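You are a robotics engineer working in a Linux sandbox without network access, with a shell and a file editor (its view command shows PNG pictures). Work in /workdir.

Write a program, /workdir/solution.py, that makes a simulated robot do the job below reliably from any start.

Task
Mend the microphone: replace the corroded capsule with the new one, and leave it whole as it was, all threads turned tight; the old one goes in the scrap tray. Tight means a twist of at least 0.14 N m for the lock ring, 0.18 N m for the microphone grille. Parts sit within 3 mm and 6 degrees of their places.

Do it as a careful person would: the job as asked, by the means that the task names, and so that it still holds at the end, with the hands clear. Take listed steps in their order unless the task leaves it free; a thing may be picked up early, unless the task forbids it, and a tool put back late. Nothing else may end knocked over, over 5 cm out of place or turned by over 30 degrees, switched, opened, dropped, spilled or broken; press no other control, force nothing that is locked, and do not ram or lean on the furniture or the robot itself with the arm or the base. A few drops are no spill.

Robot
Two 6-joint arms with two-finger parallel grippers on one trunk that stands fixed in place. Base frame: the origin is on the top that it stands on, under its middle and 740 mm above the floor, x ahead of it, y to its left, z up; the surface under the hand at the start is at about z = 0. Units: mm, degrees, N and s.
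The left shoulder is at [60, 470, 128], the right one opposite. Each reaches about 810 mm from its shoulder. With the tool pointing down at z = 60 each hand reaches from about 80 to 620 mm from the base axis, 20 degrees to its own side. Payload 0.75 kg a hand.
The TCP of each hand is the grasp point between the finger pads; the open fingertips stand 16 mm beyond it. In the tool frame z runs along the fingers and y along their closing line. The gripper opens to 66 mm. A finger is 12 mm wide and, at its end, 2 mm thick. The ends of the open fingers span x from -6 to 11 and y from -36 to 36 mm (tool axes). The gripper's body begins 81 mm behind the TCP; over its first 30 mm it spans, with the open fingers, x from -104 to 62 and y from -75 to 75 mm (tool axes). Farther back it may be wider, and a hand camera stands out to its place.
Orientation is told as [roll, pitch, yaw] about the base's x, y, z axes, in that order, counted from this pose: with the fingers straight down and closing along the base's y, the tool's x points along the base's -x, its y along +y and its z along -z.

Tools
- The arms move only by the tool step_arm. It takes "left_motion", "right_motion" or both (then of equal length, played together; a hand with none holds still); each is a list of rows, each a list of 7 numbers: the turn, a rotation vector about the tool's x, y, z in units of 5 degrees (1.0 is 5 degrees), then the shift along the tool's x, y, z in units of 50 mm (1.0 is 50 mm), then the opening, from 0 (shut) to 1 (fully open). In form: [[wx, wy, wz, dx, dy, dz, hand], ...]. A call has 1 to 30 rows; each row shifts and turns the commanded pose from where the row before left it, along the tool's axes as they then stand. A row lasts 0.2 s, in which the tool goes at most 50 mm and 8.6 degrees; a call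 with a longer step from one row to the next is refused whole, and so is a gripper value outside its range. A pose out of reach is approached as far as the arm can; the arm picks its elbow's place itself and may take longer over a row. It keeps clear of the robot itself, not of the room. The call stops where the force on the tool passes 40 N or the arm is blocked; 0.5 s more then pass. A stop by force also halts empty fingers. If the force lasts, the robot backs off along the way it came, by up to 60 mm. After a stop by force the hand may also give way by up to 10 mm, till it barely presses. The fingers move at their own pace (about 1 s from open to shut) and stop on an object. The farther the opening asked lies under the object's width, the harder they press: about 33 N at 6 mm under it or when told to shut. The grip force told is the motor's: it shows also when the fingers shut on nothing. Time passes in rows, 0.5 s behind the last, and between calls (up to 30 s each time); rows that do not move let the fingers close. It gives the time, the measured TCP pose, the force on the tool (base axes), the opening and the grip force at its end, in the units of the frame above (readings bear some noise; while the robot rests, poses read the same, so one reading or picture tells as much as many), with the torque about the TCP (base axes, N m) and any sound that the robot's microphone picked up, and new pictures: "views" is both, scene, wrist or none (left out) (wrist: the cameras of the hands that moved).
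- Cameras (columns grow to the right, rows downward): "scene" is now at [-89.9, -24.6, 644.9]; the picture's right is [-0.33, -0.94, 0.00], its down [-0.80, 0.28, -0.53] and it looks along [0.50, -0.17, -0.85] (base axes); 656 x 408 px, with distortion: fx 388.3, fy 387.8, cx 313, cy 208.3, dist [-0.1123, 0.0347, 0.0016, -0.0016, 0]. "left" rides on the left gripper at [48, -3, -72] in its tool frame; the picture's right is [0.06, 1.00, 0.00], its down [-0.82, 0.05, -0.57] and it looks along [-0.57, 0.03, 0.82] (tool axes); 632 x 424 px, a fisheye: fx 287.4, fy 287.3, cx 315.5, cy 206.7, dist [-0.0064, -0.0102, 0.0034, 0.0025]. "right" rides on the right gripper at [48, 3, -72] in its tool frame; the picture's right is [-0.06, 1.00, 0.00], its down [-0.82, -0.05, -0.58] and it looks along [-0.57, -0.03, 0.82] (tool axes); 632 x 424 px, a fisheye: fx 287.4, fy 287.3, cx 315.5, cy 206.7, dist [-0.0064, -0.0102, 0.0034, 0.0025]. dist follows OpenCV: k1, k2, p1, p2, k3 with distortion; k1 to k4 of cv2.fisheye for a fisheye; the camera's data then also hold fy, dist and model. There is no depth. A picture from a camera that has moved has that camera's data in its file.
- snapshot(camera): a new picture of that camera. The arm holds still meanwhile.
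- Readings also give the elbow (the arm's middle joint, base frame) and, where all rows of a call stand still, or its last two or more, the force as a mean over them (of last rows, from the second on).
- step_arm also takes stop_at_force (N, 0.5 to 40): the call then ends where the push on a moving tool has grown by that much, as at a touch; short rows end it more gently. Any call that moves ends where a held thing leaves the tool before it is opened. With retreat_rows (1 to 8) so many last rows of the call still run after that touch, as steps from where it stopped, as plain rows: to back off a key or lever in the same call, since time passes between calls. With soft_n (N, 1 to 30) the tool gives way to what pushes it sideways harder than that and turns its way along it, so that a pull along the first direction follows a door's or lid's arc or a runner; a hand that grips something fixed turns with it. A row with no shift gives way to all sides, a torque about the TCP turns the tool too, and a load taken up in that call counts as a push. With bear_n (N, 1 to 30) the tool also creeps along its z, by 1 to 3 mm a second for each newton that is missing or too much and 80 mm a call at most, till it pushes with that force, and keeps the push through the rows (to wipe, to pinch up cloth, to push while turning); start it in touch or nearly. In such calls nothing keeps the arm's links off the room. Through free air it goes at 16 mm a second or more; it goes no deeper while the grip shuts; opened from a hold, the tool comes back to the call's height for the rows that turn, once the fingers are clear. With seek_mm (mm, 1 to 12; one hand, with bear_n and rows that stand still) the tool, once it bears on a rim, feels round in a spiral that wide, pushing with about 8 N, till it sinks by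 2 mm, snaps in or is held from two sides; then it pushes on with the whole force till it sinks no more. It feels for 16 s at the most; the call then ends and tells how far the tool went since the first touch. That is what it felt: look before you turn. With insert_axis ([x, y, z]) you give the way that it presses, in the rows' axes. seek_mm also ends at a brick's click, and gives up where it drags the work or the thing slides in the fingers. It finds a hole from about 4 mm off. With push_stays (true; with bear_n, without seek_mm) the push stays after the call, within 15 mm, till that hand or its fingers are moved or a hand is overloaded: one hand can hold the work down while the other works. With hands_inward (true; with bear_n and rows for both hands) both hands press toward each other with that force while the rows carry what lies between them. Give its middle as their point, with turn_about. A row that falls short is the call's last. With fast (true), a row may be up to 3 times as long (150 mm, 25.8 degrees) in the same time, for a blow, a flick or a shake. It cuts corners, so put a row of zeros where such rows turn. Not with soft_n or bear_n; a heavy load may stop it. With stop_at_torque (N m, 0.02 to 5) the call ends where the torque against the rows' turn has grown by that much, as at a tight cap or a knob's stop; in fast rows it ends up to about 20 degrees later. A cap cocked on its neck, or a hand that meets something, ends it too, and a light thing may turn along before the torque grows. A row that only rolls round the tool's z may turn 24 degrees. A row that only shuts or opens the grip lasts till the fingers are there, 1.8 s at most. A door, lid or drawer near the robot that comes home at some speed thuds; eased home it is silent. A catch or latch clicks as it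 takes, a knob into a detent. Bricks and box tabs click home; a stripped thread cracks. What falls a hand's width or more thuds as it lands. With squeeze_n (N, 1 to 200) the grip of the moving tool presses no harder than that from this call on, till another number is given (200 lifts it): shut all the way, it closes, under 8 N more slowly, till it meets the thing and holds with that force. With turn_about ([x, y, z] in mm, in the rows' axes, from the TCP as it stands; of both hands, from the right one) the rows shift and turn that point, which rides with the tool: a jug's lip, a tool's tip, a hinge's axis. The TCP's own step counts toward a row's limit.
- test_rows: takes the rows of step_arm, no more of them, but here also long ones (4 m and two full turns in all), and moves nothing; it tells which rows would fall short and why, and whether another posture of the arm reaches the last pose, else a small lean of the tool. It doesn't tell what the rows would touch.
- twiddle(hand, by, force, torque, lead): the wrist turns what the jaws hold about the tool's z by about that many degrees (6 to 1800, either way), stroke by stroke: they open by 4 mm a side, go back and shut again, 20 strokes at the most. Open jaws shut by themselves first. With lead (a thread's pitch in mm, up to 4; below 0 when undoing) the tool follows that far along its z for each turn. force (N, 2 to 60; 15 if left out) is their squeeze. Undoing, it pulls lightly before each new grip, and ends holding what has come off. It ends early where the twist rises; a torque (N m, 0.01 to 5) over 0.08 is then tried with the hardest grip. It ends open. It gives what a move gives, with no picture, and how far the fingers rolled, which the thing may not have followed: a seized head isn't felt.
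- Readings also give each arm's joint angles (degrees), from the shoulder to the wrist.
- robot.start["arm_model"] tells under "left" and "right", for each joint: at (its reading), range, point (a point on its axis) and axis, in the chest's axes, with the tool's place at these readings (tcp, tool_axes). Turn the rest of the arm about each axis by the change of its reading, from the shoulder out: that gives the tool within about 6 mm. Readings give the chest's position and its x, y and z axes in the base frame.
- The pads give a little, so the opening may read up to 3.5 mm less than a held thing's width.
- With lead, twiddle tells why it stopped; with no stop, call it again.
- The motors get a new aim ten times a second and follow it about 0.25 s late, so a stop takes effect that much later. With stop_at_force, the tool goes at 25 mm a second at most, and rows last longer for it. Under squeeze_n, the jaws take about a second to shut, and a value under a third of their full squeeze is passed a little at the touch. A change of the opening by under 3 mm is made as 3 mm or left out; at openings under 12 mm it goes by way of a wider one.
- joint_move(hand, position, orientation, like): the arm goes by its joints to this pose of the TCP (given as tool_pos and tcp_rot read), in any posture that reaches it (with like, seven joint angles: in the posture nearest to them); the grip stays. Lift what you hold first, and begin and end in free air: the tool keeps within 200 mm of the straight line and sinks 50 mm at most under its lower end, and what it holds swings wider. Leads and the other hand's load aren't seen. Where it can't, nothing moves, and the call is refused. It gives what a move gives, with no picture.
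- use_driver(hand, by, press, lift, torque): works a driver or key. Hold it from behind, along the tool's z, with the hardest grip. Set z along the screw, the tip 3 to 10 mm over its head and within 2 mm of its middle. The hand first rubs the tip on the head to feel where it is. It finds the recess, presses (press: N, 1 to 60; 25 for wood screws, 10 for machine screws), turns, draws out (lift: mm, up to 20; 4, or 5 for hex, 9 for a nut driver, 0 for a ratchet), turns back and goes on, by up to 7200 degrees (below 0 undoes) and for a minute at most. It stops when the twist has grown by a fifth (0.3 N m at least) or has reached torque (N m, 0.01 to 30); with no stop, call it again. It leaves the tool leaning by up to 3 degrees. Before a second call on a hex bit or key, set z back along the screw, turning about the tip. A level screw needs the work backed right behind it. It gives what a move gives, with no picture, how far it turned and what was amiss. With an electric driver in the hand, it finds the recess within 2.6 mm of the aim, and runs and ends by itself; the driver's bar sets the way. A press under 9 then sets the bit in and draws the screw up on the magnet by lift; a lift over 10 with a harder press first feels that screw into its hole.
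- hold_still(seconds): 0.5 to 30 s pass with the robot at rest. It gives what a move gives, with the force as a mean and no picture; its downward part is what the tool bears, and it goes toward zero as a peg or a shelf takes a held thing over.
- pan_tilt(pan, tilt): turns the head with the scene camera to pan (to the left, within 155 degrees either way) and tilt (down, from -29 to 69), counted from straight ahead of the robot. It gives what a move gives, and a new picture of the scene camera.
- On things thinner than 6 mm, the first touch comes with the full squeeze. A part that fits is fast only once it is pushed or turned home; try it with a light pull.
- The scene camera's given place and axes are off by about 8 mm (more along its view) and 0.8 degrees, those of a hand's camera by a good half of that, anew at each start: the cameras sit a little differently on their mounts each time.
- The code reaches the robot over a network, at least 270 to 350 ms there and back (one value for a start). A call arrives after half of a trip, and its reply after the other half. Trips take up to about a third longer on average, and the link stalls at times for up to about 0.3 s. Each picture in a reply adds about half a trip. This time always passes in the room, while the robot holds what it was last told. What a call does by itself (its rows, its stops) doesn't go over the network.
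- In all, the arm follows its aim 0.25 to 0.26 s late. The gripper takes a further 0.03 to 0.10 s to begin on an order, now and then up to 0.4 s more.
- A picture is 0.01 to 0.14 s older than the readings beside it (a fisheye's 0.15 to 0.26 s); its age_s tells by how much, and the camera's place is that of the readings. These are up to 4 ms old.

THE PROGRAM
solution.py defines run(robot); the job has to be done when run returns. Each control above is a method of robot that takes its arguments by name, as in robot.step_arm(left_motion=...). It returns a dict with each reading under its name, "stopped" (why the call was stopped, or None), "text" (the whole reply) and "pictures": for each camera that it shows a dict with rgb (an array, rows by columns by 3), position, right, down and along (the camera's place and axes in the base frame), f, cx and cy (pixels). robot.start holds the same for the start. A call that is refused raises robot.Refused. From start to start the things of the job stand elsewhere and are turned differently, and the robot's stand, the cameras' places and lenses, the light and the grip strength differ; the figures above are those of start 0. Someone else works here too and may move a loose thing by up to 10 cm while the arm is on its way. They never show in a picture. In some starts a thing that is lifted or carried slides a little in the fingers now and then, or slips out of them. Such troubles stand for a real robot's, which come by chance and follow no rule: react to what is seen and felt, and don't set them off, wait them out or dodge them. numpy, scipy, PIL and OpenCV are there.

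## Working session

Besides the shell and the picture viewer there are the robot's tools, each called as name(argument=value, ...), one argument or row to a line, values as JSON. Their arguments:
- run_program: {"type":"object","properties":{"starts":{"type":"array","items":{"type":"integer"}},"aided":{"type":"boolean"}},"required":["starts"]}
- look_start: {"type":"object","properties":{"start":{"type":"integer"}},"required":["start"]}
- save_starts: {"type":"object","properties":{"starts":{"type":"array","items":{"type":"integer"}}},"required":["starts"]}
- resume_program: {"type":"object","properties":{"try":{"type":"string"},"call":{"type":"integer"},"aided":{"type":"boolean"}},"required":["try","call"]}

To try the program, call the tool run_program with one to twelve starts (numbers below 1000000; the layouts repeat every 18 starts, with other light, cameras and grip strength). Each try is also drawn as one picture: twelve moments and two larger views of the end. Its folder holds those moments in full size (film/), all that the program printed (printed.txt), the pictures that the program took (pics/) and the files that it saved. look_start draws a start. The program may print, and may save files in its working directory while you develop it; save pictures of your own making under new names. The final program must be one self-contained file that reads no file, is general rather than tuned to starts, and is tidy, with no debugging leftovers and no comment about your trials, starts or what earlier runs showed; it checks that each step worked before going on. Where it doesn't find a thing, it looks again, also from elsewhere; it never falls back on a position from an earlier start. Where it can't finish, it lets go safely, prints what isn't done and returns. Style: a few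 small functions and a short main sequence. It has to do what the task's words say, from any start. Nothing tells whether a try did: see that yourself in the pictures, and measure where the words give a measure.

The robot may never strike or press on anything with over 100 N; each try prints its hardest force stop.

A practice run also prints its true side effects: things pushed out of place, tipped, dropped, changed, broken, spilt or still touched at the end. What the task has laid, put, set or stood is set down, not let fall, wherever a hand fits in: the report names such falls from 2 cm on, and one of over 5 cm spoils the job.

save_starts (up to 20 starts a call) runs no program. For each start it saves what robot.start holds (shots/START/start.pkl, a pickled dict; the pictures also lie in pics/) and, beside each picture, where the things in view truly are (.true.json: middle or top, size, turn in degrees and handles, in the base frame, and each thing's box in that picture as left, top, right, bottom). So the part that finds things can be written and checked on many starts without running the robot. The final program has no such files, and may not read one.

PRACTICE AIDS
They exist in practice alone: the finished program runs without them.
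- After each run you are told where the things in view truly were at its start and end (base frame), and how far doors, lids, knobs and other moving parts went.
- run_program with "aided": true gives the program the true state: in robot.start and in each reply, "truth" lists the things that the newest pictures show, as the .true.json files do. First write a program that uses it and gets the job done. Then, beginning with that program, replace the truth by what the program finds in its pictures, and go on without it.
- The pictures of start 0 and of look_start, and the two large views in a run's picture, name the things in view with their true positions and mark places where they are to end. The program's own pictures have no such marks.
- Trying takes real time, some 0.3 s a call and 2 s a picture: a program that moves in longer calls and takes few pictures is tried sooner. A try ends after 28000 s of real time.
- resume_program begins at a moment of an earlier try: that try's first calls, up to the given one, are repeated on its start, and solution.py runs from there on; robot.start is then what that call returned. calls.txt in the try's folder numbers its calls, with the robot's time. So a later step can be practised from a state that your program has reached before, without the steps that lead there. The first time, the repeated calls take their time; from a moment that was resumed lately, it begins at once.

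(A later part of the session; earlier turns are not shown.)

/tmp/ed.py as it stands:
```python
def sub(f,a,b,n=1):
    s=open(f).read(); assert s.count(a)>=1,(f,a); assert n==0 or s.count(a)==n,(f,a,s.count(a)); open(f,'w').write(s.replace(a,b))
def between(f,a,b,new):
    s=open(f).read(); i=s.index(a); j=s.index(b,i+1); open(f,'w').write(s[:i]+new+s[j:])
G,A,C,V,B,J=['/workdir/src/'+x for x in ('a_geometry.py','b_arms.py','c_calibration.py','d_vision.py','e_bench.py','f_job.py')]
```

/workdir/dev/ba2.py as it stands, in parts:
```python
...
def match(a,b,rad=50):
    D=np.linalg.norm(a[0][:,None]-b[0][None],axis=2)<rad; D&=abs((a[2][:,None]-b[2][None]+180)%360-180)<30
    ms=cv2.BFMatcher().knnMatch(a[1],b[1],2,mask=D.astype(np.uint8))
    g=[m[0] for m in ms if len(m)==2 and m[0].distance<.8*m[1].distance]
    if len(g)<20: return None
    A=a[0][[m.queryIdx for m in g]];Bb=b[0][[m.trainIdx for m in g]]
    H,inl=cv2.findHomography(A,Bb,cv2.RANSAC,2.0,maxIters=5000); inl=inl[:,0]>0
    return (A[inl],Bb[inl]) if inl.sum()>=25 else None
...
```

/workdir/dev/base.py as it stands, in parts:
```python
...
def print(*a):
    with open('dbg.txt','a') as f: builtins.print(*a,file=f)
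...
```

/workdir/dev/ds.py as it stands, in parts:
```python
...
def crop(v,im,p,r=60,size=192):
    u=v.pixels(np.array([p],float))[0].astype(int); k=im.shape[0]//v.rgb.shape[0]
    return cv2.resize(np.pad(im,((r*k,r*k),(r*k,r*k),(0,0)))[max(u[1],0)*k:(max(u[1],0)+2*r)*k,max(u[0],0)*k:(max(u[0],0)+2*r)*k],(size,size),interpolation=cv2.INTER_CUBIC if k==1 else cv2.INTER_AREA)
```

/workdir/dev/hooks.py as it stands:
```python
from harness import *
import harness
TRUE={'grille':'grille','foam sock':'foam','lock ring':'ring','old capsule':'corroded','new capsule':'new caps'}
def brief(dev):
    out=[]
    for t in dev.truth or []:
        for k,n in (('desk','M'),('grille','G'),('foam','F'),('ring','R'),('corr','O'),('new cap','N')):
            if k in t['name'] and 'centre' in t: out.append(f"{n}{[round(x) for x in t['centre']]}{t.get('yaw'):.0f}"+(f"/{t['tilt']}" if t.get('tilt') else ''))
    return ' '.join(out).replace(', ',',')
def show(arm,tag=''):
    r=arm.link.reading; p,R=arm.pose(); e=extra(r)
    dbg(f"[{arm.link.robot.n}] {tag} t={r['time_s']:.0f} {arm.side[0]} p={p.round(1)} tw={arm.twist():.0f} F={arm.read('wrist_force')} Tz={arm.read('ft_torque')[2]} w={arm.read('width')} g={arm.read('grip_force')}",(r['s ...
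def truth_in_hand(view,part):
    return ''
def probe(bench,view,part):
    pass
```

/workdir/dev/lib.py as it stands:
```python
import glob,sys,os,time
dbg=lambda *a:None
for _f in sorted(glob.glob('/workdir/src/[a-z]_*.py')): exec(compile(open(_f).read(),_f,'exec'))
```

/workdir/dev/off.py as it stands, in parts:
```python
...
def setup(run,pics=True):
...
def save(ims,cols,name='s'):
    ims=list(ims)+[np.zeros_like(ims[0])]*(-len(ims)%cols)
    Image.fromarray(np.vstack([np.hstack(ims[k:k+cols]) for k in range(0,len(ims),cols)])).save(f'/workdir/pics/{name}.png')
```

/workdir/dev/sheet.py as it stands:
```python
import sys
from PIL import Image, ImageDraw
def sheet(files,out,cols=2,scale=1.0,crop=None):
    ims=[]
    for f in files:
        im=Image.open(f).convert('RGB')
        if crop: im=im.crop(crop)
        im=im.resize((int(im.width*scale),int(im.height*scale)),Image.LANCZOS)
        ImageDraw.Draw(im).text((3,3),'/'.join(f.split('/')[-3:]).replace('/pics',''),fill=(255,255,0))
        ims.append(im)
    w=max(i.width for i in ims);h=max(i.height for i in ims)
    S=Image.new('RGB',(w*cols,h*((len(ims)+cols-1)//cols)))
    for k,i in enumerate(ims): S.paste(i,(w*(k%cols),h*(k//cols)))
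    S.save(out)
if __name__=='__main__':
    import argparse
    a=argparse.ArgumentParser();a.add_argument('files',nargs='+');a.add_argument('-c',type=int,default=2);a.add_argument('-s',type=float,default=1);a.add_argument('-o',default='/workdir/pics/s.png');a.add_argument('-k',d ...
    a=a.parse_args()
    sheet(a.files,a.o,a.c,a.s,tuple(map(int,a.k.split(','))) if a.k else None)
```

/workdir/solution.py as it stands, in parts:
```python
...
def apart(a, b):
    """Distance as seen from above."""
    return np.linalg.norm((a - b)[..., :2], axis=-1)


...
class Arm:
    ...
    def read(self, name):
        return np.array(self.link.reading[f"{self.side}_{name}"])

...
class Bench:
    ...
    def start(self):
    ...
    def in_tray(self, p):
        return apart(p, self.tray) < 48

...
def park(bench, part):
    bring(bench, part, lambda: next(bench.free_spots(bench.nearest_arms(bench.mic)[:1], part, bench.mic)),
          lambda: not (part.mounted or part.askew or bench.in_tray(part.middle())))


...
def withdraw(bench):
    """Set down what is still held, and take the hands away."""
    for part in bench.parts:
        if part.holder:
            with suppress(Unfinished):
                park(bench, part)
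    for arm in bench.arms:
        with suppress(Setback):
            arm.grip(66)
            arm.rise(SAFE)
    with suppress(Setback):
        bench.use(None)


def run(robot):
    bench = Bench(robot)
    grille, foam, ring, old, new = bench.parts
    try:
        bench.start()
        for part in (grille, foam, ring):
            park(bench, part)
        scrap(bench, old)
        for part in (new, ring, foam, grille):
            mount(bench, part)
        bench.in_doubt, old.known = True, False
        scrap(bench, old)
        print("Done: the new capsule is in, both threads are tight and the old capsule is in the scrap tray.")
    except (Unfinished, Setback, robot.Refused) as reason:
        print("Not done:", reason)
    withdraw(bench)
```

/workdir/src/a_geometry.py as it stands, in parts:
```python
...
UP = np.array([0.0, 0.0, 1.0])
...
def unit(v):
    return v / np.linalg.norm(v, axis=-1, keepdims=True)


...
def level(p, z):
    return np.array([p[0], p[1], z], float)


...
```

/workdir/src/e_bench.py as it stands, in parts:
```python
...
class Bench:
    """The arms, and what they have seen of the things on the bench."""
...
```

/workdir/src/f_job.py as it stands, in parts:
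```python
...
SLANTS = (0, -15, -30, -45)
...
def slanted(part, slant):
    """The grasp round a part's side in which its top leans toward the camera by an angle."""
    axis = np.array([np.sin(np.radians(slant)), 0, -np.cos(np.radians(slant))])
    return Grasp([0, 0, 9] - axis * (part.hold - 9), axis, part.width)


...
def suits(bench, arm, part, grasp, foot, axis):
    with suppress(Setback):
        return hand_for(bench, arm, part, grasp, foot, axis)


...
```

View /workdir/pics/s.png

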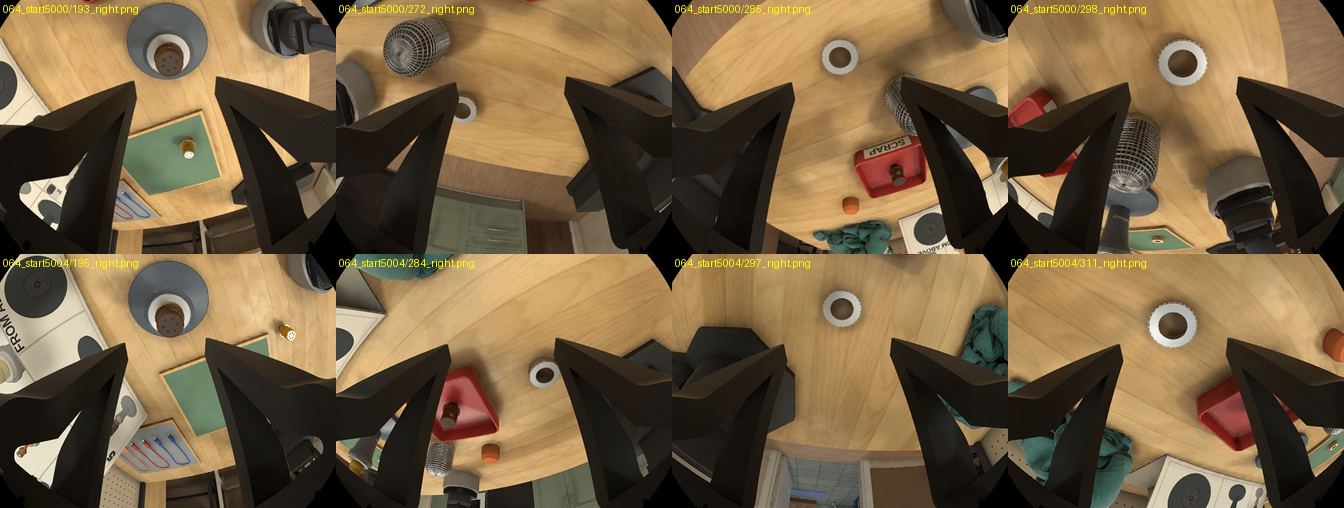

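```bash
cd /workdir; P=runs/064_start5000/pics; Q=runs/064_start5004/pics; python dev/sheet.py $P/253_right.png $P/263_right.png $P/267_right.png $Q/266_right.png $Q/275_right.png $Q/280_right.png -c 3 -s 0.6 -k 40,0,600,424; ls runs/064_start5005/pics/*.png | xargs -n1 basename | sed 's/.png//;s/_left/l/;s/_right/r/' | tr '\n' ' ' | cut -c 100-600
```

```text
 023l 023r 027l 038l 051l 063l 077l 087l 097l 105l 108l 120l 128l 132l 139l 148l 158l 166l 175l 181l 190l 196r 212r 219r 225l 229l 234l 238l 243l 247l 251l 256l 256r 258l 258r 260l 260r 265l 269l 273l 278l 289l 297l 301l 310l 317l 321l 326l 330l 334l 344l 356l 359l 368l 382l 392l 398l 408l 416l 425l 429l 440l 465l 469l 482l 499l 508l 516l 522l 529l 549l 553l 553r 555l 555r 557l 557r 562r 566r 570r 
```

View /workdir/pics/s.png

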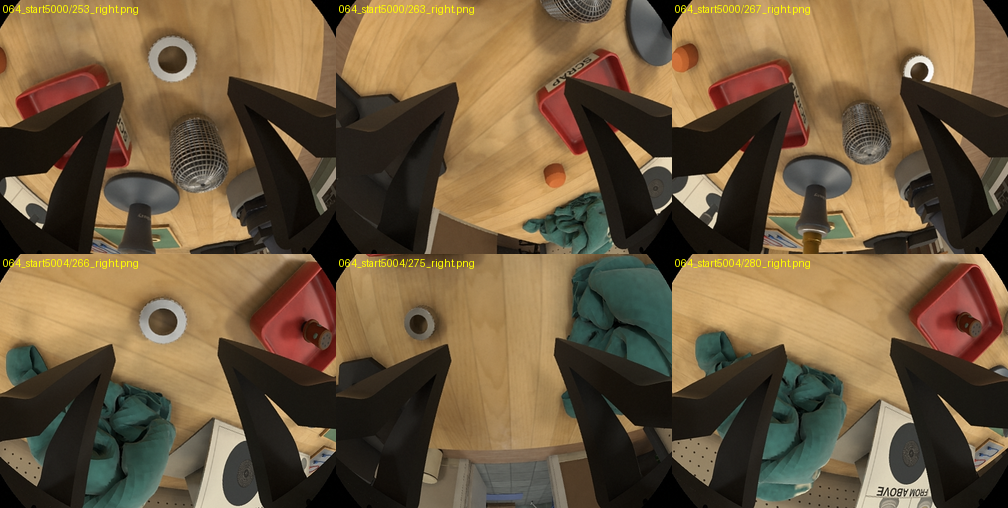

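```bash
cd /workdir; P=runs/064_start5005/pics; python dev/sheet.py $P/225_left.png $P/234_left.png $P/238_left.png $P/243_left.png $P/265_left.png $P/278_left.png $P/301_left.png $P/317_left.png -c 4 -s 0.6 -k 40,0,600,424 -o pics/s2.png; python - <<'E'
from PIL import Image, ImageDraw
import glob
ims=[]
for s in range(5000,5012):
    f=sorted(glob.glob(f'/workdir/runs/064_start{s}/film/*'))
    if s==5000: print(f[-3:],Image.open(f[-1]).size)
    im=Image.open([x for x in f if x.endswith(('png','jpg'))][11]).convert('RGB'); w,h=im.size
    im=im.crop((int(w*.15),int(h*.25),int(w*.75),int(h*.85))).resize((384,240)); ImageDraw.Draw(im).text((3,3),str(s),fill=(255,255,0)); ims.append(im)
S=Image.new('RGB',(384*4,240*3))
for k,i in enumerate(ims): S.paste(i,(384*(k%4),240*(k//4)))
S.save('/workdir/pics/s.png')
E
```

```text
['/workdir/runs/064_start5000/film/09_637s.png', '/workdir/runs/064_start5000/film/10_745s.png', '/workdir/runs/064_start5000/film/11_865s.png'] (640, 400)
```

View /workdir/pics/s2.png

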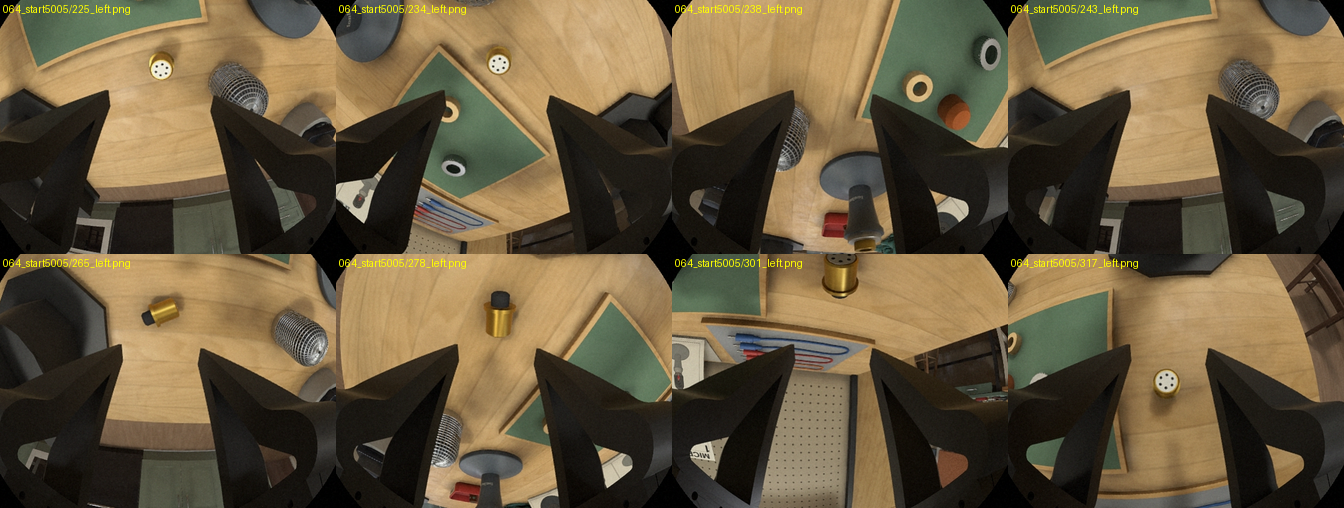

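View /workdir/pics/s.png

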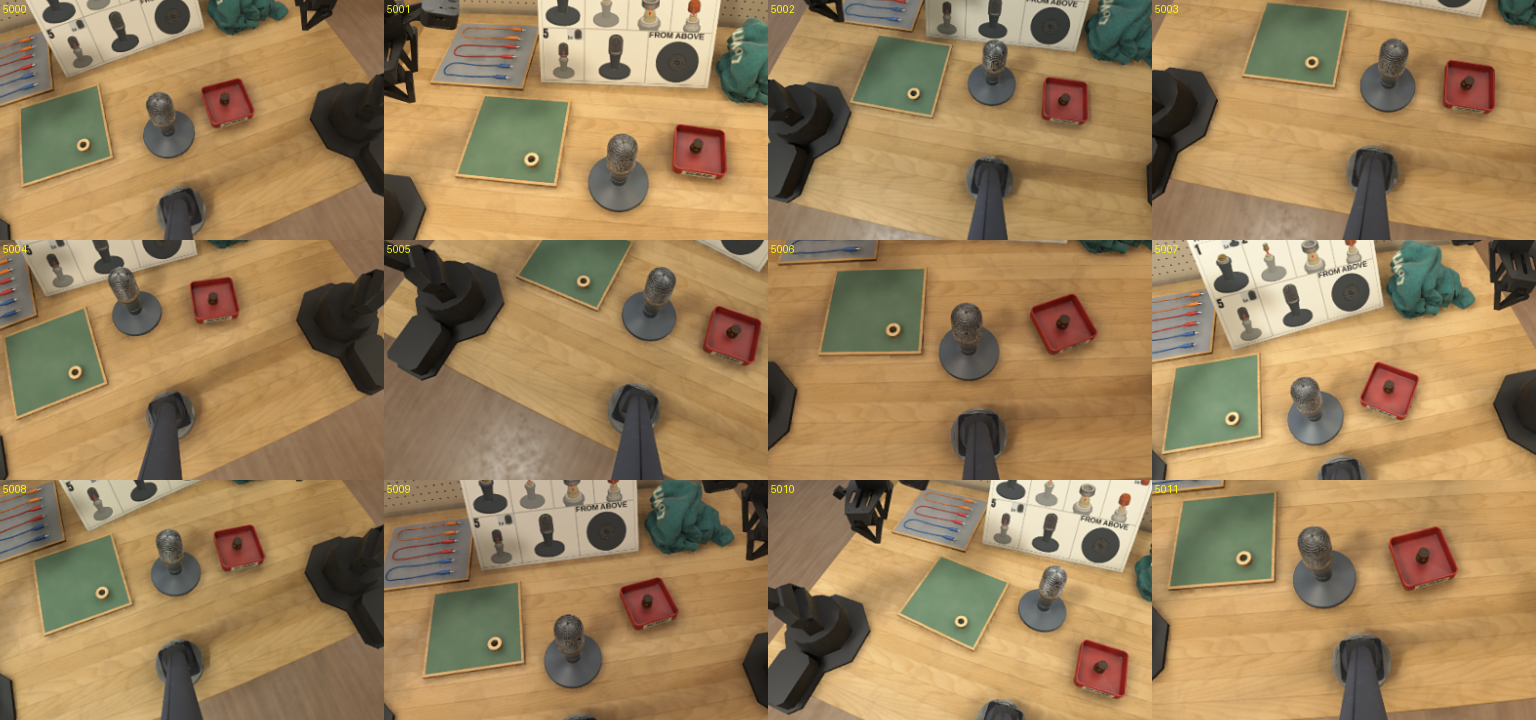

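```bash
cd /workdir; cat runs/0[4-6]*/printed.txt | grep -i "^Setback\|^Not done" | sed 's/row [0-9]*/row N/; s/(left hand)\|(right hand)//' | cut -c1-110 | sort | uniq -c | sort -rn | head -40; ls -d runs/0[4-6]* | wc -l; cat dev/stub.sh; cat dev/live.py | head -60
```

```text
      9 Setback: a move was stopped: stopped in row N : the held thing left the tool; the commanded pose is now the me
      7 Setback: the grille isn't where it was
      5 Setback: the old capsule isn't on the microphone
      4 Setback: the fingers missed the lock ring
      3 Setback: the new capsule isn't where it was
      3 Not done: the lock ring can't be found
      2 Setback: no hand pose suits the new capsule
      2 Setback: a move was stopped: out of reach
      1 Setback: the old capsule isn't where it was
      1 Setback: the new capsule doesn't go onto the microphone
      1 Setback: the microphone isn't where it was
      1 Setback: the lock ring isn't on the microphone
      1 Setback: the lock ring doesn't go onto the microphone
      1 Setback: the foam sock isn't where it was
      1 Setback: the fingers missed the old capsule
      1 Not done: x
      1 Not done: the old capsule can't be found
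      1 Not done: the new capsule can't be found
      1 Not done: the lock ring can't be brought to its place: no hand pose suits the lock ring
      1 Not done: the lock ring can't be brought to its place: a place is out of reach
      1 Not done: the lock ring can't be brought to its place: a move was stopped: stopped in row N : the force on the
      1 Not done: the foam sock can't be brought to its place: no hand can get at the foam sock
110
printf "import sys; sys.path.insert(0,'/workdir/dev')\nfrom live import run\n" > /workdir/solution.py
import glob,sys,os,time,traceback
sys.path.insert(0,'/workdir/dev')
from hooks import *
for _f in sorted(glob.glob('/workdir/src/[a-z]_*.py')): exec(compile(open(_f).read(),_f,'exec'))
_look=Arm.look
def _look2(self):
    v=_look(self); d=self.link.robot; v.truth=d.truth
    if d.truth: dbg(f'      [{d.n}] {os.path.basename(read_last(d))[:-4]}',brief(d))
    return v
def read_last(d): return d.files({'pictures':{c:0 for c in d.last['pictures']}}).popitem()[1] or ''
Arm.look=_look2
def truth_in_hand(view,part):
    t=[t for t in view.truth or [] if TRUE[part.name] in t['name'] and 'centre' in t]
    return ('true-tcp',np.array(t[0]['centre'])-view.tool[0],t[0].get('tilt')) if t else ''
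def probe(bench,view,part):
    foot=level(bench.mic,part.seat); feet=foot+UP*np.arange(-6,25,1.0)[:,None]; s=likeness([view],part.skin,feet,UP)
    q,f,_=fit_round(view,part.marks,foot,ways=np.eye(6)[2:3],reaches=(6,3,2)); q3,f3,_=fit_round(view,part.marks,foot,ways=np.eye(6)[:3],reaches=(6,3,2))
    dbg('   probe',part.name,'likeness',s[6].round(2),'best',s.max().round(2),'at',s.argmax()-6,'| z fit',round(q,2),(f-foot)[2].round(1),'| xyz',round(q3,2),f3-foot)
_run=run
def run(robot,replay=None,upto=0):
    t=time.time(); dev=Dev(robot,replay,upto)
    try: _run(dev)
    except Exception: dbg(traceback.format_exc()); print(traceback.format_exc()[-600:])
    dbg('END calls',dev.n,'sim',dev.last['time_s'],'cpu',round(time.process_time()))
```

```bash
cd /workdir; python - <<'E'
exec(open('/tmp/ed.py').read())
sub(J,'''    except (Unfinished, Setback, robot.Refused) as reason:
        print("Not done:", reason)
''','''    except Exception as reason:
        astray = [part.name for part in bench.parts if part.mounted == (part is old)]
        print(f"Not done: {reason}." + f" Not where it belongs: {', '.join(astray)}." * bool(astray))
''')
sub(J,'''            with suppress(Unfinished):
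                park(bench, part)''','''            with suppress(Exception):
                park(bench, part)''')
E
cat > dev/movex.py <<'E'
import sys; sys.path.insert(0,'/workdir/dev')
import live
from live import *
_pick,_put=live.pick,live.put
def install():
    st={}
    def rng(b):
        if 'r' not in st:
            st['r']=np.random.default_rng(int(b.link.robot.start['pictures']['left']['rgb'].sum())); st['n']=0; st['at']=set(st['r'].choice(9,2,replace=False).tolist())
        return st['r']
    def shove(b,what):
        r=rng(b); a=r.uniform(0,7); d=r.uniform(15,100)*np.array([np.cos(a),np.sin(a),0]); setattr(b,what,getattr(b,what)+d); dbg('INJECT',what,d); return d
    def pick(b,arm,part,grasp):
        rng(b)
        if part.mounted:
            st['n']+=1
            if st['n']-1 in st['at']: part.foot=part.foot+shove(b,'mic')
        _pick(b,arm,part,grasp)
    def put(b,part,foot,axis):
        if apart(foot,b.mic)<20:
            st['n']+=1
            if st['n']-1 in st['at']: foot=foot+shove(b,'mic')
        elif b.in_tray(foot) and 't' not in st:
            st['t']=1; foot=foot+shove(b,'tray')
        _put(b,part,foot,axis)
    live.pick,live.put=pick,put
    return live.run
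E
printf "import sys; sys.path.insert(0,'/workdir/dev')\nfrom movex import install\nrun=install()\n" > solution.py; python -c "import solution"; grep -l "microphone isn't where" runs/0[4-6]*/printed.txt
```

```text
runs/061_start4001/printed.txt
```

run_program(
  starts=[5012,5013,5014,5015,5016,5017],
  aided=true,
)

```text
start 5012: the program ran to its end; ended at 968 s after 567 calls; force stops 0; side effects: none; picture: runs/065_start5012/film.png
truly, at the start (base frame, mm): desk microphone middle [288.0, -8.0, 60.0], turned -115.0 degrees; new capsule middle [132.0, 38.0, 18.0], turned -101.0 degrees; microphone grille middle [288.0, -8.0, 134.0], turned -115.0 degrees; scrap tray top [270.0, -186.0, 4.0], turned -76.0 degrees; scrap tray middle [270.0, -186.0, 15.0], turned -76.0 degrees; microphone board middle [277.0, 235.0, 11.0], turned -83.0 degrees; microphone leaflet middle [532.0, -31.0, 133.0], turned -96.0 degrees; teal t-shirt middle [522.0, -352.0, 44.0], its own corners (two of the hem, then the upper outer ends) [[428.0, -360.0, 4.0], [532.0, -334.0, 2.0], [441.0, -481.0, 12.0], [453.0, -293.0, 1.0]], the middle of its top edge [632.0, -384.0, 4.0], 12% lying open; blue plug middle [449.0, 296.0, 15.0], turned 49.0 degrees; blue plug middle [487.0, 296.0, 15.0], turned 42.0 degrees; red plug middle [521.0, 296.0, 15.0], turned 42.0 degrees; red plug middle [559.0, 296.0, 15.0], turned 76.0 degrees; blue patch lead middle [468.0, 393.0, 11.0]
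truly, at the end (base frame, mm): desk microphone middle [289.0, -12.0, 60.0], turned -118.0 degrees; microphone grille middle [289.0, -12.0, 134.0], turned -121.0 degrees; corroded capsule middle [301.0, -215.0, 22.0], turned -125.0 degrees; scrap tray top [272.0, -190.0, 4.0], turned -77.0 degrees; microphone board middle [277.0, 235.0, 11.0], turned -83.0 degrees; scrap tray middle [272.0, -190.0, 15.0], turned -77.0 degrees; blue plug middle [449.0, 296.0, 15.0], turned 49.0 degrees; blue patch lead middle [468.0, 393.0, 11.0]; blue plug middle [487.0, 296.0, 15.0], turned 42.0 degrees; teal t-shirt middle [522.0, -352.0, 44.0], its own corners (two of the hem, then the upper outer ends) [[428.0, -360.0, 4.0], [532.0, -334.0, 2.0], [441.0, -481.0, 12.0], [453.0, -293.0, 1.0]], the middle of its top edge [632.0, -384.0, 4.0], 12% lying open; red plug middle [521.0, 296.0, 15.0], turned 42.0 degrees; red patch lead middle [540.0, 392.0, 11.0]; short lead board middle [540.0, 360.0, 5.0], turned -90.0 degrees; red plug middle [559.0, 296.0, 15.0], turned 76.0 degrees; orange plug middle [593.0, 296.0, 15.0], turned 54.0 degrees
Setback: the microphone isn't where it was
The lock ring takes a twist of 0.50 N m.
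Setback: no hand pose suits the grille
Setback: the microphone isn't where it was
The grille takes a twist of 0.39 N m.
Done: the new capsule is in, both threads are tight and the old capsule is in the scrap tray.

start 5013: the program ran to its end; ended at 866 s after 471 calls; force stops 0; side effects: none; picture: runs/065_start5013/film.png
truly, at the start (base frame, mm): desk microphone middle [152.0, -82.0, 60.0], turned -86.0 degrees; new capsule middle [117.0, 33.0, 18.0], turned -14.0 degrees; microphone grille middle [152.0, -82.0, 134.0], turned -86.0 degrees; scrap tray top [141.0, -234.0, 4.0], turned -97.0 degrees; teal t-shirt middle [472.0, -402.0, 44.0], its own corners (two of the hem, then the upper outer ends) [[378.0, -410.0, 4.0], [482.0, -384.0, 2.0], [391.0, -531.0, 12.0], [403.0, -343.0, 1.0]], the middle of its top edge [582.0, -434.0, 4.0], 12% lying open; blue patch lead middle [418.0, 343.0, 11.0]; red patch lead middle [490.0, 342.0, 11.0]; short lead board middle [490.0, 310.0, 5.0], turned -90.0 degrees; orange patch lead middle [562.0, 343.0, 11.0]; blue plug middle [399.0, 246.0, 15.0], turned 49.0 degrees; blue plug middle [437.0, 246.0, 15.0], turned 42.0 degrees; red plug middle [471.0, 246.0, 15.0], turned 42.0 degrees; red plug middle [509.0, 246.0, 15.0], turned 76.0 degrees; orange plug middle [543.0, 246.0, 15.0], turned 54.0 degrees; microphone leaflet middle [503.0, -80.0, 133.0], turned -86.0 degrees; scrap tray middle [141.0, -234.0, 15.0], turned -97.0 degrees
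truly, at the end (base frame, mm): desk microphone middle [152.0, -83.0, 60.0], turned -87.0 degrees; microphone grille middle [152.0, -83.0, 134.0], turned -27.0 degrees; corroded capsule middle [137.0, -260.0, 22.0], turned -94.0 degrees; scrap tray top [141.0, -234.0, 4.0], turned -97.0 degrees; scrap tray middle [141.0, -234.0, 15.0], turned -97.0 degrees; microphone board middle [235.0, 170.0, 11.0], turned -90.0 degrees; blue plug middle [399.0, 246.0, 15.0], turned 49.0 degrees; blue patch lead middle [418.0, 343.0, 11.0]; blue plug middle [437.0, 246.0, 15.0], turned 42.0 degrees; teal t-shirt middle [472.0, -402.0, 44.0], its own corners (two of the hem, then the upper outer ends) [[378.0, -410.0, 4.0], [482.0, -384.0, 2.0], [391.0, -531.0, 12.0], [403.0, -343.0, 1.0]], the middle of its top edge [582.0, -434.0, 4.0], 12% lying open; red plug middle [471.0, 246.0, 15.0], turned 42.0 degrees; red patch lead middle [490.0, 342.0, 11.0]; short lead board middle [490.0, 310.0, 5.0], turned -90.0 degrees; red plug middle [509.0, 246.0, 15.0], turned 76.0 degrees; orange plug middle [543.0, 246.0, 15.0], turned 54.0 degrees; microphone leaflet middle [503.0, -80.0, 133.0], turned -86.0 degrees
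Setback: the microphone isn't where it was
Setback: the microphone isn't where it was
Setback: the scrap tray isn't where it was
The lock ring takes a twist of 0.40 N m.
The grille takes a twist of 0.50 N m.
Done: the new capsule is in, both threads are tight and the old capsule is in the scrap tray.

start 5014: the program ran to its end; ended at 1056 s after 603 calls; force stops 0; side effects: none; picture: runs/065_start5014/film.png
truly, at the start (base frame, mm): desk microphone middle [311.0, 53.0, 60.0], turned -55.0 degrees; new capsule middle [113.0, 211.0, 18.0], turned -158.0 degrees; microphone grille middle [311.0, 53.0, 134.0], turned -55.0 degrees; scrap tray top [161.0, -126.0, 4.0], turned -86.0 degrees; blue plug middle [399.0, 346.0, 15.0], turned 49.0 degrees; microphone board middle [235.0, 270.0, 11.0], turned -90.0 degrees; blue plug middle [437.0, 346.0, 15.0], turned 42.0 degrees; scrap tray middle [161.0, -126.0, 15.0], turned -86.0 degrees; red plug middle [471.0, 346.0, 15.0], turned 42.0 degrees; microphone leaflet middle [534.0, 18.0, 133.0], turned -86.0 degrees; red plug middle [509.0, 346.0, 15.0], turned 76.0 degrees; blue patch lead middle [418.0, 443.0, 11.0]; orange plug middle [543.0, 346.0, 15.0], turned 54.0 degrees; short lead board middle [490.0, 410.0, 5.0], turned -90.0 degrees; red patch lead middle [490.0, 442.0, 11.0]; orange plug middle [581.0, 346.0, 15.0], turned 153.0 degrees
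truly, at the end (base frame, mm): desk microphone middle [311.0, 53.0, 60.0], turned -55.0 degrees; new capsule middle [311.0, 52.0, 127.0], turned -138.0 degrees; foam sock middle [175.0, 121.0, 15.0], turned -75.0 degrees; lock ring middle [287.0, -144.0, 7.0], turned -25.0 degrees; microphone grille middle [168.0, 19.0, 34.0], turned -21.0 degrees; corroded capsule middle [145.0, -141.0, 22.0], turned -75.0 degrees; scrap tray top [161.0, -126.0, 4.0], turned -86.0 degrees; microphone board middle [235.0, 270.0, 11.0], turned -90.0 degrees; blue plug middle [399.0, 346.0, 15.0], turned 49.0 degrees; blue plug middle [437.0, 346.0, 15.0], turned 42.0 degrees; scrap tray middle [161.0, -126.0, 15.0], turned -86.0 degrees; teal t-shirt middle [472.0, -303.0, 44.0], its own corners (two of the hem, then the upper outer ends) [[378.0, -310.0, 4.0], [482.0, -284.0, 2.0], [391.0, -431.0, 12.0], [403.0, -243.0, 1.0]], the middle of its top edge [582.0, -334.0, 4.0], 12% lying open; blue patch lead middle [418.0, 443.0, 11.0]; red plug middle [471.0, 346.0, 15.0], turned 42.0 degrees; red plug middle [509.0, 346.0, 15.0], turned 76.0 degrees; short lead board middle [490.0, 410.0, 5.0], turned -90.0 degrees
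Setback: the microphone isn't where it was
Setback: the fingers missed the lock ring
Setback: no hand pose suits the lock ring
Not done: the lock ring can't be brought to its place. Not where it belongs: grille, foam sock, lock ring.

start 5015: the program ran to its end; ended at 966 s after 545 calls; force stops 0; side effects: none; picture: runs/065_start5015/film.png
truly, at the start (base frame, mm): desk microphone middle [209.0, 9.0, 60.0], turned -80.0 degrees; new capsule middle [195.0, 172.0, 29.0], turned -92.0 degrees; microphone grille middle [209.0, 9.0, 134.0], turned -80.0 degrees; scrap tray top [242.0, -187.0, 4.0], turned -87.0 degrees; scrap tray middle [242.0, -187.0, 15.0], turned -87.0 degrees; microphone board middle [257.0, 220.0, 11.0], turned -92.0 degrees; blue plug middle [449.0, 296.0, 15.0], turned 49.0 degrees; microphone leaflet middle [540.0, 3.0, 133.0], turned -91.0 degrees; blue plug middle [487.0, 296.0, 15.0], turned 42.0 degrees; red plug middle [521.0, 296.0, 15.0], turned 42.0 degrees; red plug middle [559.0, 296.0, 15.0], turned 76.0 degrees; blue patch lead middle [468.0, 393.0, 11.0]; orange plug middle [593.0, 296.0, 15.0], turned 54.0 degrees; short lead board middle [540.0, 360.0, 5.0], turned -90.0 degrees; red patch lead middle [540.0, 392.0, 11.0]; teal t-shirt middle [522.0, -352.0, 44.0], its own corners (two of the hem, then the upper outer ends) [[428.0, -360.0, 4.0], [532.0, -334.0, 2.0], [441.0, -481.0, 12.0], [453.0, -293.0, 1.0]], the middle of its top edge [632.0, -384.0, 4.0], 12% lying open
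truly, at the end (base frame, mm): desk microphone middle [207.0, 7.0, 60.0], turned -82.0 degrees; microphone grille middle [207.0, 7.0, 134.0], turned -44.0 degrees; corroded capsule middle [257.0, -229.0, 22.0], turned -114.0 degrees; scrap tray top [245.0, -196.0, 4.0], turned -87.0 degrees; microphone board middle [256.0, 223.0, 11.0], turned -93.0 degrees; scrap tray middle [245.0, -196.0, 15.0], turned -87.0 degrees; blue plug middle [449.0, 296.0, 15.0], turned 49.0 degrees; blue patch lead middle [468.0, 393.0, 11.0]; blue plug middle [487.0, 296.0, 15.0], turned 42.0 degrees; teal t-shirt middle [522.0, -352.0, 44.0], its own corners (two of the hem, then the upper outer ends) [[428.0, -360.0, 4.0], [532.0, -334.0, 2.0], [441.0, -481.0, 12.0], [453.0, -293.0, 1.0]], the middle of its top edge [632.0, -384.0, 4.0], 12% lying open; red plug middle [521.0, 296.0, 15.0], turned 42.0 degrees; red patch lead middle [540.0, 392.0, 11.0]; short lead board middle [540.0, 360.0, 5.0], turned -90.0 degrees; red plug middle [559.0, 296.0, 15.0], turned 76.0 degrees; orange plug middle [593.0, 296.0, 15.0], turned 54.0 degrees
Setback: a move was stopped: stopped in row 5 (left hand): the held thing left the tool; the commanded pose is now the measured one
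The lock ring takes a twist of 0.47 N m.
Setback: no hand pose suits the foam sock
Setback: no hand pose suits the foam sock
Setback: the fingers missed the foam sock
The grille takes a twist of 0.59 N m.
Done: the new capsule is in, both threads are tight and the old capsule is in the scrap tray.

start 5016: the program ran to its end; ended at 961 s after 546 calls; force stops 0; side effects: none; picture: runs/065_start5016/film.png
truly, at the start (base frame, mm): desk microphone middle [180.0, 2.0, 60.0], turned -73.0 degrees; new capsule middle [141.0, 154.0, 12.0], turned 63.0 degrees; microphone grille middle [180.0, 2.0, 134.0], turned -73.0 degrees; scrap tray top [266.0, -177.0, 4.0], turned -75.0 degrees; microphone board middle [285.0, 220.0, 11.0], turned -90.0 degrees; scrap tray middle [266.0, -177.0, 15.0], turned -75.0 degrees; blue plug middle [449.0, 296.0, 15.0], turned 49.0 degrees; blue plug middle [487.0, 296.0, 15.0], turned 42.0 degrees; microphone leaflet middle [552.0, 1.0, 133.0], turned -93.0 degrees; red plug middle [521.0, 296.0, 15.0], turned 42.0 degrees; red plug middle [559.0, 296.0, 15.0], turned 76.0 degrees; blue patch lead middle [468.0, 393.0, 11.0]; short lead board middle [540.0, 360.0, 5.0], turned -90.0 degrees; orange plug middle [593.0, 296.0, 15.0], turned 54.0 degrees; red patch lead middle [540.0, 392.0, 11.0]; orange plug middle [631.0, 296.0, 15.0], turned 153.0 degrees
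truly, at the end (base frame, mm): desk microphone middle [181.0, 2.0, 60.0], turned -72.0 degrees; microphone grille middle [181.0, 2.0, 134.0], turned -27.0 degrees; corroded capsule middle [266.0, -174.0, 22.0], turned -44.0 degrees; scrap tray top [266.0, -177.0, 4.0], turned -75.0 degrees; microphone board middle [285.0, 220.0, 11.0], turned -90.0 degrees; scrap tray middle [266.0, -177.0, 15.0], turned -75.0 degrees; blue plug middle [449.0, 296.0, 15.0], turned 49.0 degrees; blue patch lead middle [468.0, 393.0, 11.0]; blue plug middle [487.0, 296.0, 15.0], turned 42.0 degrees; teal t-shirt middle [522.0, -352.0, 44.0], its own corners (two of the hem, then the upper outer ends) [[428.0, -360.0, 4.0], [532.0, -334.0, 2.0], [441.0, -481.0, 12.0], [453.0, -293.0, 1.0]], the middle of its top edge [632.0, -384.0, 4.0], 12% lying open; red plug middle [521.0, 296.0, 15.0], turned 42.0 degrees; red patch lead middle [540.0, 392.0, 11.0]; short lead board middle [540.0, 360.0, 5.0], turned -90.0 degrees; red plug middle [559.0, 296.0, 15.0], turned 76.0 degrees; orange plug middle [593.0, 296.0, 15.0], turned 54.0 degrees
Setback: the microphone isn't where it was
Setback: the microphone isn't where it was
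Setback: the scrap tray isn't where it was
The lock ring takes a twist of 0.40 N m.
The grille takes a twist of 0.38 N m.
Done: the new capsule is in, both threads are tight and the old capsule is in the scrap tray.

start 5017: the program ran to its end; ended at 932 s after 489 calls; force stops 0; side effects: none; picture: runs/065_start5017/film.png
truly, at the start (base frame, mm): desk microphone middle [183.0, -13.0, 60.0], turned -50.0 degrees; new capsule middle [77.0, 159.0, 18.0], turned -49.0 degrees; microphone grille middle [183.0, -13.0, 134.0], turned -50.0 degrees; scrap tray top [182.0, -187.0, 4.0], turned -89.0 degrees; scrap tray middle [182.0, -187.0, 15.0], turned -89.0 degrees; microphone board middle [232.0, 211.0, 11.0], turned -94.0 degrees; microphone leaflet middle [546.0, -25.0, 133.0], turned -90.0 degrees; teal t-shirt middle [472.0, -352.0, 44.0], its own corners (two of the hem, then the upper outer ends) [[378.0, -360.0, 4.0], [482.0, -334.0, 2.0], [391.0, -481.0, 12.0], [403.0, -293.0, 1.0]], the middle of its top edge [582.0, -384.0, 4.0], 12% lying open; blue plug middle [399.0, 296.0, 15.0], turned 49.0 degrees; blue plug middle [437.0, 296.0, 15.0], turned 42.0 degrees; red plug middle [471.0, 296.0, 15.0], turned 42.0 degrees; red plug middle [509.0, 296.0, 15.0], turned 76.0 degrees; orange plug middle [543.0, 296.0, 15.0], turned 54.0 degrees; blue patch lead middle [418.0, 393.0, 11.0]; short lead board middle [490.0, 360.0, 5.0], turned -90.0 degrees
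truly, at the end (base frame, mm): desk microphone middle [183.0, -13.0, 60.0], turned -50.0 degrees; microphone grille middle [183.0, -13.0, 134.0], turned -20.0 degrees; corroded capsule middle [177.0, -204.0, 22.0], turned -60.0 degrees; scrap tray top [182.0, -187.0, 4.0], turned -89.0 degrees; microphone board middle [232.0, 211.0, 11.0], turned -94.0 degrees; scrap tray middle [182.0, -187.0, 15.0], turned -89.0 degrees; blue plug middle [399.0, 296.0, 15.0], turned 49.0 degrees; blue patch lead middle [418.0, 393.0, 11.0]; blue plug middle [437.0, 296.0, 15.0], turned 42.0 degrees; teal t-shirt middle [472.0, -352.0, 44.0], its own corners (two of the hem, then the upper outer ends) [[378.0, -360.0, 4.0], [482.0, -334.0, 2.0], [391.0, -481.0, 12.0], [403.0, -293.0, 1.0]], the middle of its top edge [582.0, -384.0, 4.0], 12% lying open; red plug middle [471.0, 296.0, 15.0], turned 42.0 degrees; red patch lead middle [490.0, 392.0, 11.0]; short lead board middle [490.0, 360.0, 5.0], turned -90.0 degrees; red plug middle [509.0, 296.0, 15.0], turned 76.0 degrees; orange plug middle [543.0, 296.0, 15.0], turned 54.0 degrees; orange patch lead middle [562.0, 393.0, 11.0]
Setback: the microphone isn't where it was
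The lock ring takes a twist of 0.58 N m.
Setback: the microphone isn't where it was
The grille takes a twist of 0.46 N m.
Done: the new capsule is in, both threads are tight and the old capsule is in the scrap tray.
```

```bash
cd /workdir; for s in 5014 5015; do echo == $s; grep -i "SETBACK \|inject\|CARRY\|fixtures\|tray \|inspect\|part lock" runs/065_start$s/dbg.txt | grep -v "\] setback" | cut -c1-150 | uniq -c | sed -n 1,46p | awk 'NR>6'; done; grep -h -A6 "INJECT tray" runs/065_*/dbg.txt | grep "INJECT\| tray"
```

```text
== 5014
      1 CARRY foam sock left 0 [318.28  53.34 126.  ] [0. 0. 1.] -> [184. 120.   0.] [0. 0. 1.]
      1 CARRY lock ring left 0 [320.27  53.07 111.5 ] [0. 0. 1.] -> [296.  216.    8.5] [0. 0. 1.]
      1    part lock ring score 1.91 flipped 1.24 [295.5  215.18   8.5 ] [0. 0. 1.] moved [-0.5  -0.82]
      1 CARRY old capsule left -30 [318.61  53.12 109.  ] [0. 0. 1.] -> [ 164. -124.    4.] [0. 0. 1.]
      1 INJECT tray [-10.04 -17.86   0.  ]
      1    tray 0.75 0.0
      1    inspect new capsule [124. 212.   0.] -> 1.11 [121.57 211.34   1.  ] [0. 0. 1.]
      1 CARRY new capsule left 0 [121.57 211.34   1.  ] [0. 0. 1.] -> [320.01  53.28 109.  ] [0. 0. 1.]
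      1 CARRY lock ring left 0 [295.5  215.18   8.5 ] [0. 0. 1.] -> [320.31  53.13 114.7 ] [0. 0. 1.]
      1    part lock ring score 1.94 flipped 1.23 [295.52 215.24   8.5 ] [0. 0. 1.] moved [0.02 0.05]
      1 SETBACK the fingers missed the lock ring
      1    inspect lock ring [295.52 215.24   8.5 ] -> -0.25 [272.91 186.54  26.5 ] [-0.98 -0.17  0.  ]
      1 fixtures [320.  52.   0.] 0.9204151 [ 168. -120.    0.] 0.8485953
      1    inspect lock ring [320. 316.   0.] -> 1.67 [317.95 310.46   9.27] [0. 0. 1.]
      1 CARRY lock ring left 0 [317.95 310.46   9.27] [0. 0. 1.] -> [320.   52.  114.7] [0. 0. 1.]
      1    part lock ring score 1.74 flipped 1.11 [318.46 310.82   9.27] [0. 0. 1.] moved [0.51 0.35]
      1 INJECT mic [ 47.25 -64.48   0.  ]
      1 SETBACK no hand pose suits the lock ring
      1 CARRY lock ring left 3 [318.46 310.82   9.27] [0. 0. 1.] -> [288.  312.    8.5] [0. 0. 1.]
      1    part lock ring score 1.92 flipped 1.25 [288.04 312.39   8.5 ] [0. 0. 1.] moved [0.04 0.39]
      1 CARRY lock ring left 0 [288.04 312.39   8.5 ] [0. 0. 1.] -> [128.  96.   0.] [0. 0. 1.]
      1    part lock ring score 1.88 flipped 1.24 [288.11 312.28   8.5 ] [0. 0. 1.] moved [ 0.07 -0.11]
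      1    part lock ring score 2.03 flipped 1.3 [127.85  96.24   0.  ] [0. 0. 1.] moved [-0.15  0.24]
      1 CARRY lock ring right -15 [127.85  96.24   0.  ] [0. 0. 1.] -> [ 296. -144.    0.] [0. 0. 1.]
      1    part lock ring score 1.66 flipped 1.07 [127.19  95.45   0.  ] [0. 0. 1.] moved [-0.66 -0.79]
      1    part lock ring score 1.88 flipped 1.13 [ 295.82 -143.13    0.  ] [0. 0. 1.] moved [-0.18  0.87]
      1 CARRY lock ring right 0 [ 295.82 -143.13    0.  ] [0. 0. 1.] -> [ 296. -144.    0.] [0. 0. 1.]
      1    part lock ring score 1.91 flipped 1.18 [ 295.98 -143.15    0.  ] [0. 0. 1.] moved [ 0.16 -0.02]
      1    part lock ring score 1.91 flipped 1.16 [ 295.57 -144.13    0.  ] [0. 0. 1.] moved [-0.43 -0.13]
      1 CARRY lock ring right 0 [ 295.57 -144.13    0.  ] [0. 0. 1.] -> [ 296. -144.    0.] [0. 0. 1.]
      1    part lock ring score 1.92 flipped 1.16 [ 295.75 -143.74    0.  ] [0. 0. 1.] moved [0.18 0.38]
      1    part lock ring score 1.9 flipped 1.18 [ 295.25 -143.9     0.  ] [0. 0. 1.] moved [-0.75  0.1 ]
      1 CARRY lock ring right 0 [ 295.25 -143.9     0.  ] [0. 0. 1.] -> [ 296. -144.    0.] [0. 0. 1.]
      1    part lock ring score 1.84 flipped 1.15 [ 295.18 -144.03    0.  ] [0. 0. 1.] moved [-0.08 -0.13]
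      1    part lock ring score 1.89 flipped 1.2 [ 295.15 -144.58    0.  ] [0. 0. 1.] moved [-0.85 -0.58]
      1 CARRY lock ring right 0 [ 295.15 -144.58    0.  ] [0. 0. 1.] -> [ 296. -144.    0.] [0. 0. 1.]
      1    part lock ring score 1.9 flipped 1.17 [ 295.71 -144.72    0.  ] [0. 0. 1.] moved [ 0.57 -0.14]
      1    part lock ring score 1.85 flipped 1.15 [ 295.84 -143.82    0.  ] [0. 0. 1.] moved [-0.16  0.18]
      1 CARRY lock ring right 0 [ 295.84 -143.82    0.  ] [0. 0. 1.] -> [ 296. -144.    0.] [0. 0. 1.]
      1    part lock ring score 1.89 flipped 1.13 [ 295.77 -144.08    0.  ] [0. 0. 1.] moved [-0.07 -0.26]
== 5015
      1    part lock ring score 2.02 flipped 1.26 [300.1  251.46   8.5 ] [0. 0. 1.] moved [ 0.1  -0.54]
      1 CARRY old capsule right 0 [208.48   5.34 109.  ] [0. 0. 1.] -> [ 248. -184.    4.] [0. 0. 1.]
      1 INJECT tray [  8.34 -37.     0.  ]
      1    tray 0.6833333333333333 0.13333333333333333
      1    inspect new capsule [196. 172.   0.] -> 1.29 [196.7  170.6   11.95] [0. 0. 1.]
      1 CARRY new capsule left 0 [196.7  170.6   11.95] [0. 0. 1.] -> [209.44   6.25 109.  ] [0. 0. 1.]
      1 CARRY lock ring left 0 [300.1  251.46   8.5 ] [0. 0. 1.] -> [209.25   5.45 114.7 ] [0. 0. 1.]
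      1    part lock ring score 1.94 flipped 1.22 [299.83 253.36   8.5 ] [0. 0. 1.] moved [-0.26  1.9 ]
      1 CARRY foam sock left 0 [280.67 167.73   8.5 ] [0. 0. 1.] -> [209.59   5.15 126.  ] [0. 0. 1.]
      1 INJECT mic [ -0.44 -44.25   0.  ]
      1 SETBACK no hand pose suits the foam sock
      1 CARRY foam sock left 0 [279.18 170.34   8.5 ] [0. 0. 1.] -> [280.  172.    8.5] [0. 0. 1.]
      1 CARRY foam sock left -15 [281.14 173.84   8.5 ] [0. 0. 1.] -> [209.15 -39.11 126.  ] [0. 0. 1.]
      1 INJECT mic [-26.83 -58.93   0.  ]
      1 SETBACK no hand pose suits the foam sock
      1 CARRY foam sock left -15 [281.22 173.9    8.5 ] [0. 0. 1.] -> [280.  176.    8.5] [0. 0. 1.]
      1 CARRY foam sock left -30 [281.32 176.34   8.5 ] [0. 0. 1.] -> [182.33 -98.04 126.  ] [0. 0. 1.]
      1 SETBACK the fingers missed the foam sock
      1    inspect foam sock [281.32 176.77   8.5 ] -> -0.2 [249.92 139.37  37.88] [ 0.  0. -1.]
      1 fixtures [208.   4.   0.] 0.8093632 [ 248. -196.    0.] 0.8207226
      1    inspect foam sock [328. 264.   0.] -> 1.5 [325.1  262.65   9.28] [0. 0. 1.]
      1 CARRY foam sock left 0 [325.1  262.65   9.28] [0. 0. 1.] -> [208.   4. 126.] [0. 0. 1.]
      1 CARRY grille left 0 [106.87 126.38   0.  ] [0. 0. 1.] -> [209.41   5.74 104.8 ] [0. 0. 1.]
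      1 fixtures [208.   4.   0.] 0.77595675 [ 252. -196.    0.] 0.7011449
      1    inspect old capsule [ 258.97 -229.35    4.  ] -> 1.17 [ 259.28 -229.58    3.68] [0. 0. 1.]
INJECT tray [ 31.83 -25.79   0.  ]
   tray 0.6666666666666666 0.13333333333333333
INJECT tray [ 56.16 -36.21   0.  ]
   tray 0.36666666666666664 0.4166666666666667
SETBACK the scrap tray isn't where it was
INJECT tray [-10.04 -17.86   0.  ]
   tray 0.75 0.0
INJECT tray [  8.34 -37.     0.  ]
   tray 0.6833333333333333 0.13333333333333333
INJECT tray [-14.12 -88.41   0.  ]
   tray 0.05 0.85
SETBACK the scrap tray isn't where it was
INJECT tray [  0.84 -19.69   0.  ]
   tray 0.7666666666666667 0.016666666666666666
```

```bash
cd /workdir; grep -h "^   tray" runs/05*/dbg.txt runs/06[0-3]*/dbg.txt | awk '{printf "%.2f/%.2f\n",$2,$3}' | sort -t/ -k2 -r | head -8 | tr '\n' ' '; echo; cat > /tmp/reach.py <<'E'
import sys; sys.path.insert(0,'/workdir/dev')
from off import *
log,arms,views=setup('065_start5014',set())
class Rb: start=fat(log[0][2])
b=Bench(Rb); b.arms=arms; b.tray=np.array([160,-130,0.]); b.parts[-1].foot=np.array([120,210,0.]); b.parts[-1].mounted=False
for arm in arms:
  for part in b.parts:
    row=[]
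    for slant in SLANTS:
        last=0
        for d in range(480,640,5):
            b.mic=level(arm.points[0],0)+d*unit(np.array([250,-460*arm.sign,0.]))
            if suits(b,arm,part,slanted(part,slant),level(b.mic,part.seat+3.2*part.pitch),UP): last=d
        row.append(last)
    print(arm.side,part.name,row)
E
python /tmp/reach.py; python - <<'E'
import glob,re,numpy as np
D=[]
for f in glob.glob('/workdir/runs/0[5-6]*/dbg.txt'):
    for l in open(f):
        m=re.match(r'CARRY grille (\w+) \S+ \[\s*(\S+)\s+(\S+)\s+100',l)
        if m: D.append((round(np.hypot(float(m[2])-60,abs(float(m[3])-(470 if m[1]=='left' else -470)))),f.split('/')[3])); break
print(sorted(D)[-8:])
E
```

```text
0.83/0.03 0.82/0.03 0.82/0.03 0.80/0.03 0.80/0.03 0.80/0.03 0.80/0.03 0.78/0.03 
left grille [520, 0, 0, 0]
left foam sock [510, 570, 630, 635]
left lock ring [520, 0, 0, 0]
left old capsule [515, 570, 635, 635]
left new capsule [515, 570, 635, 635]
right grille [520, 0, 0, 0]
right foam sock [510, 570, 630, 635]
right lock ring [520, 0, 0, 0]
right old capsule [515, 570, 635, 635]
right new capsule [515, 570, 635, 635]
[(512, '057_start2016'), (512, '063_start4014'), (514, '054_start2004'), (514, '059_start3012'), (517, '054_start2006'), (517, '059_start3014'), (517, '060_start3014'), (517, '065_start5012')]
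```

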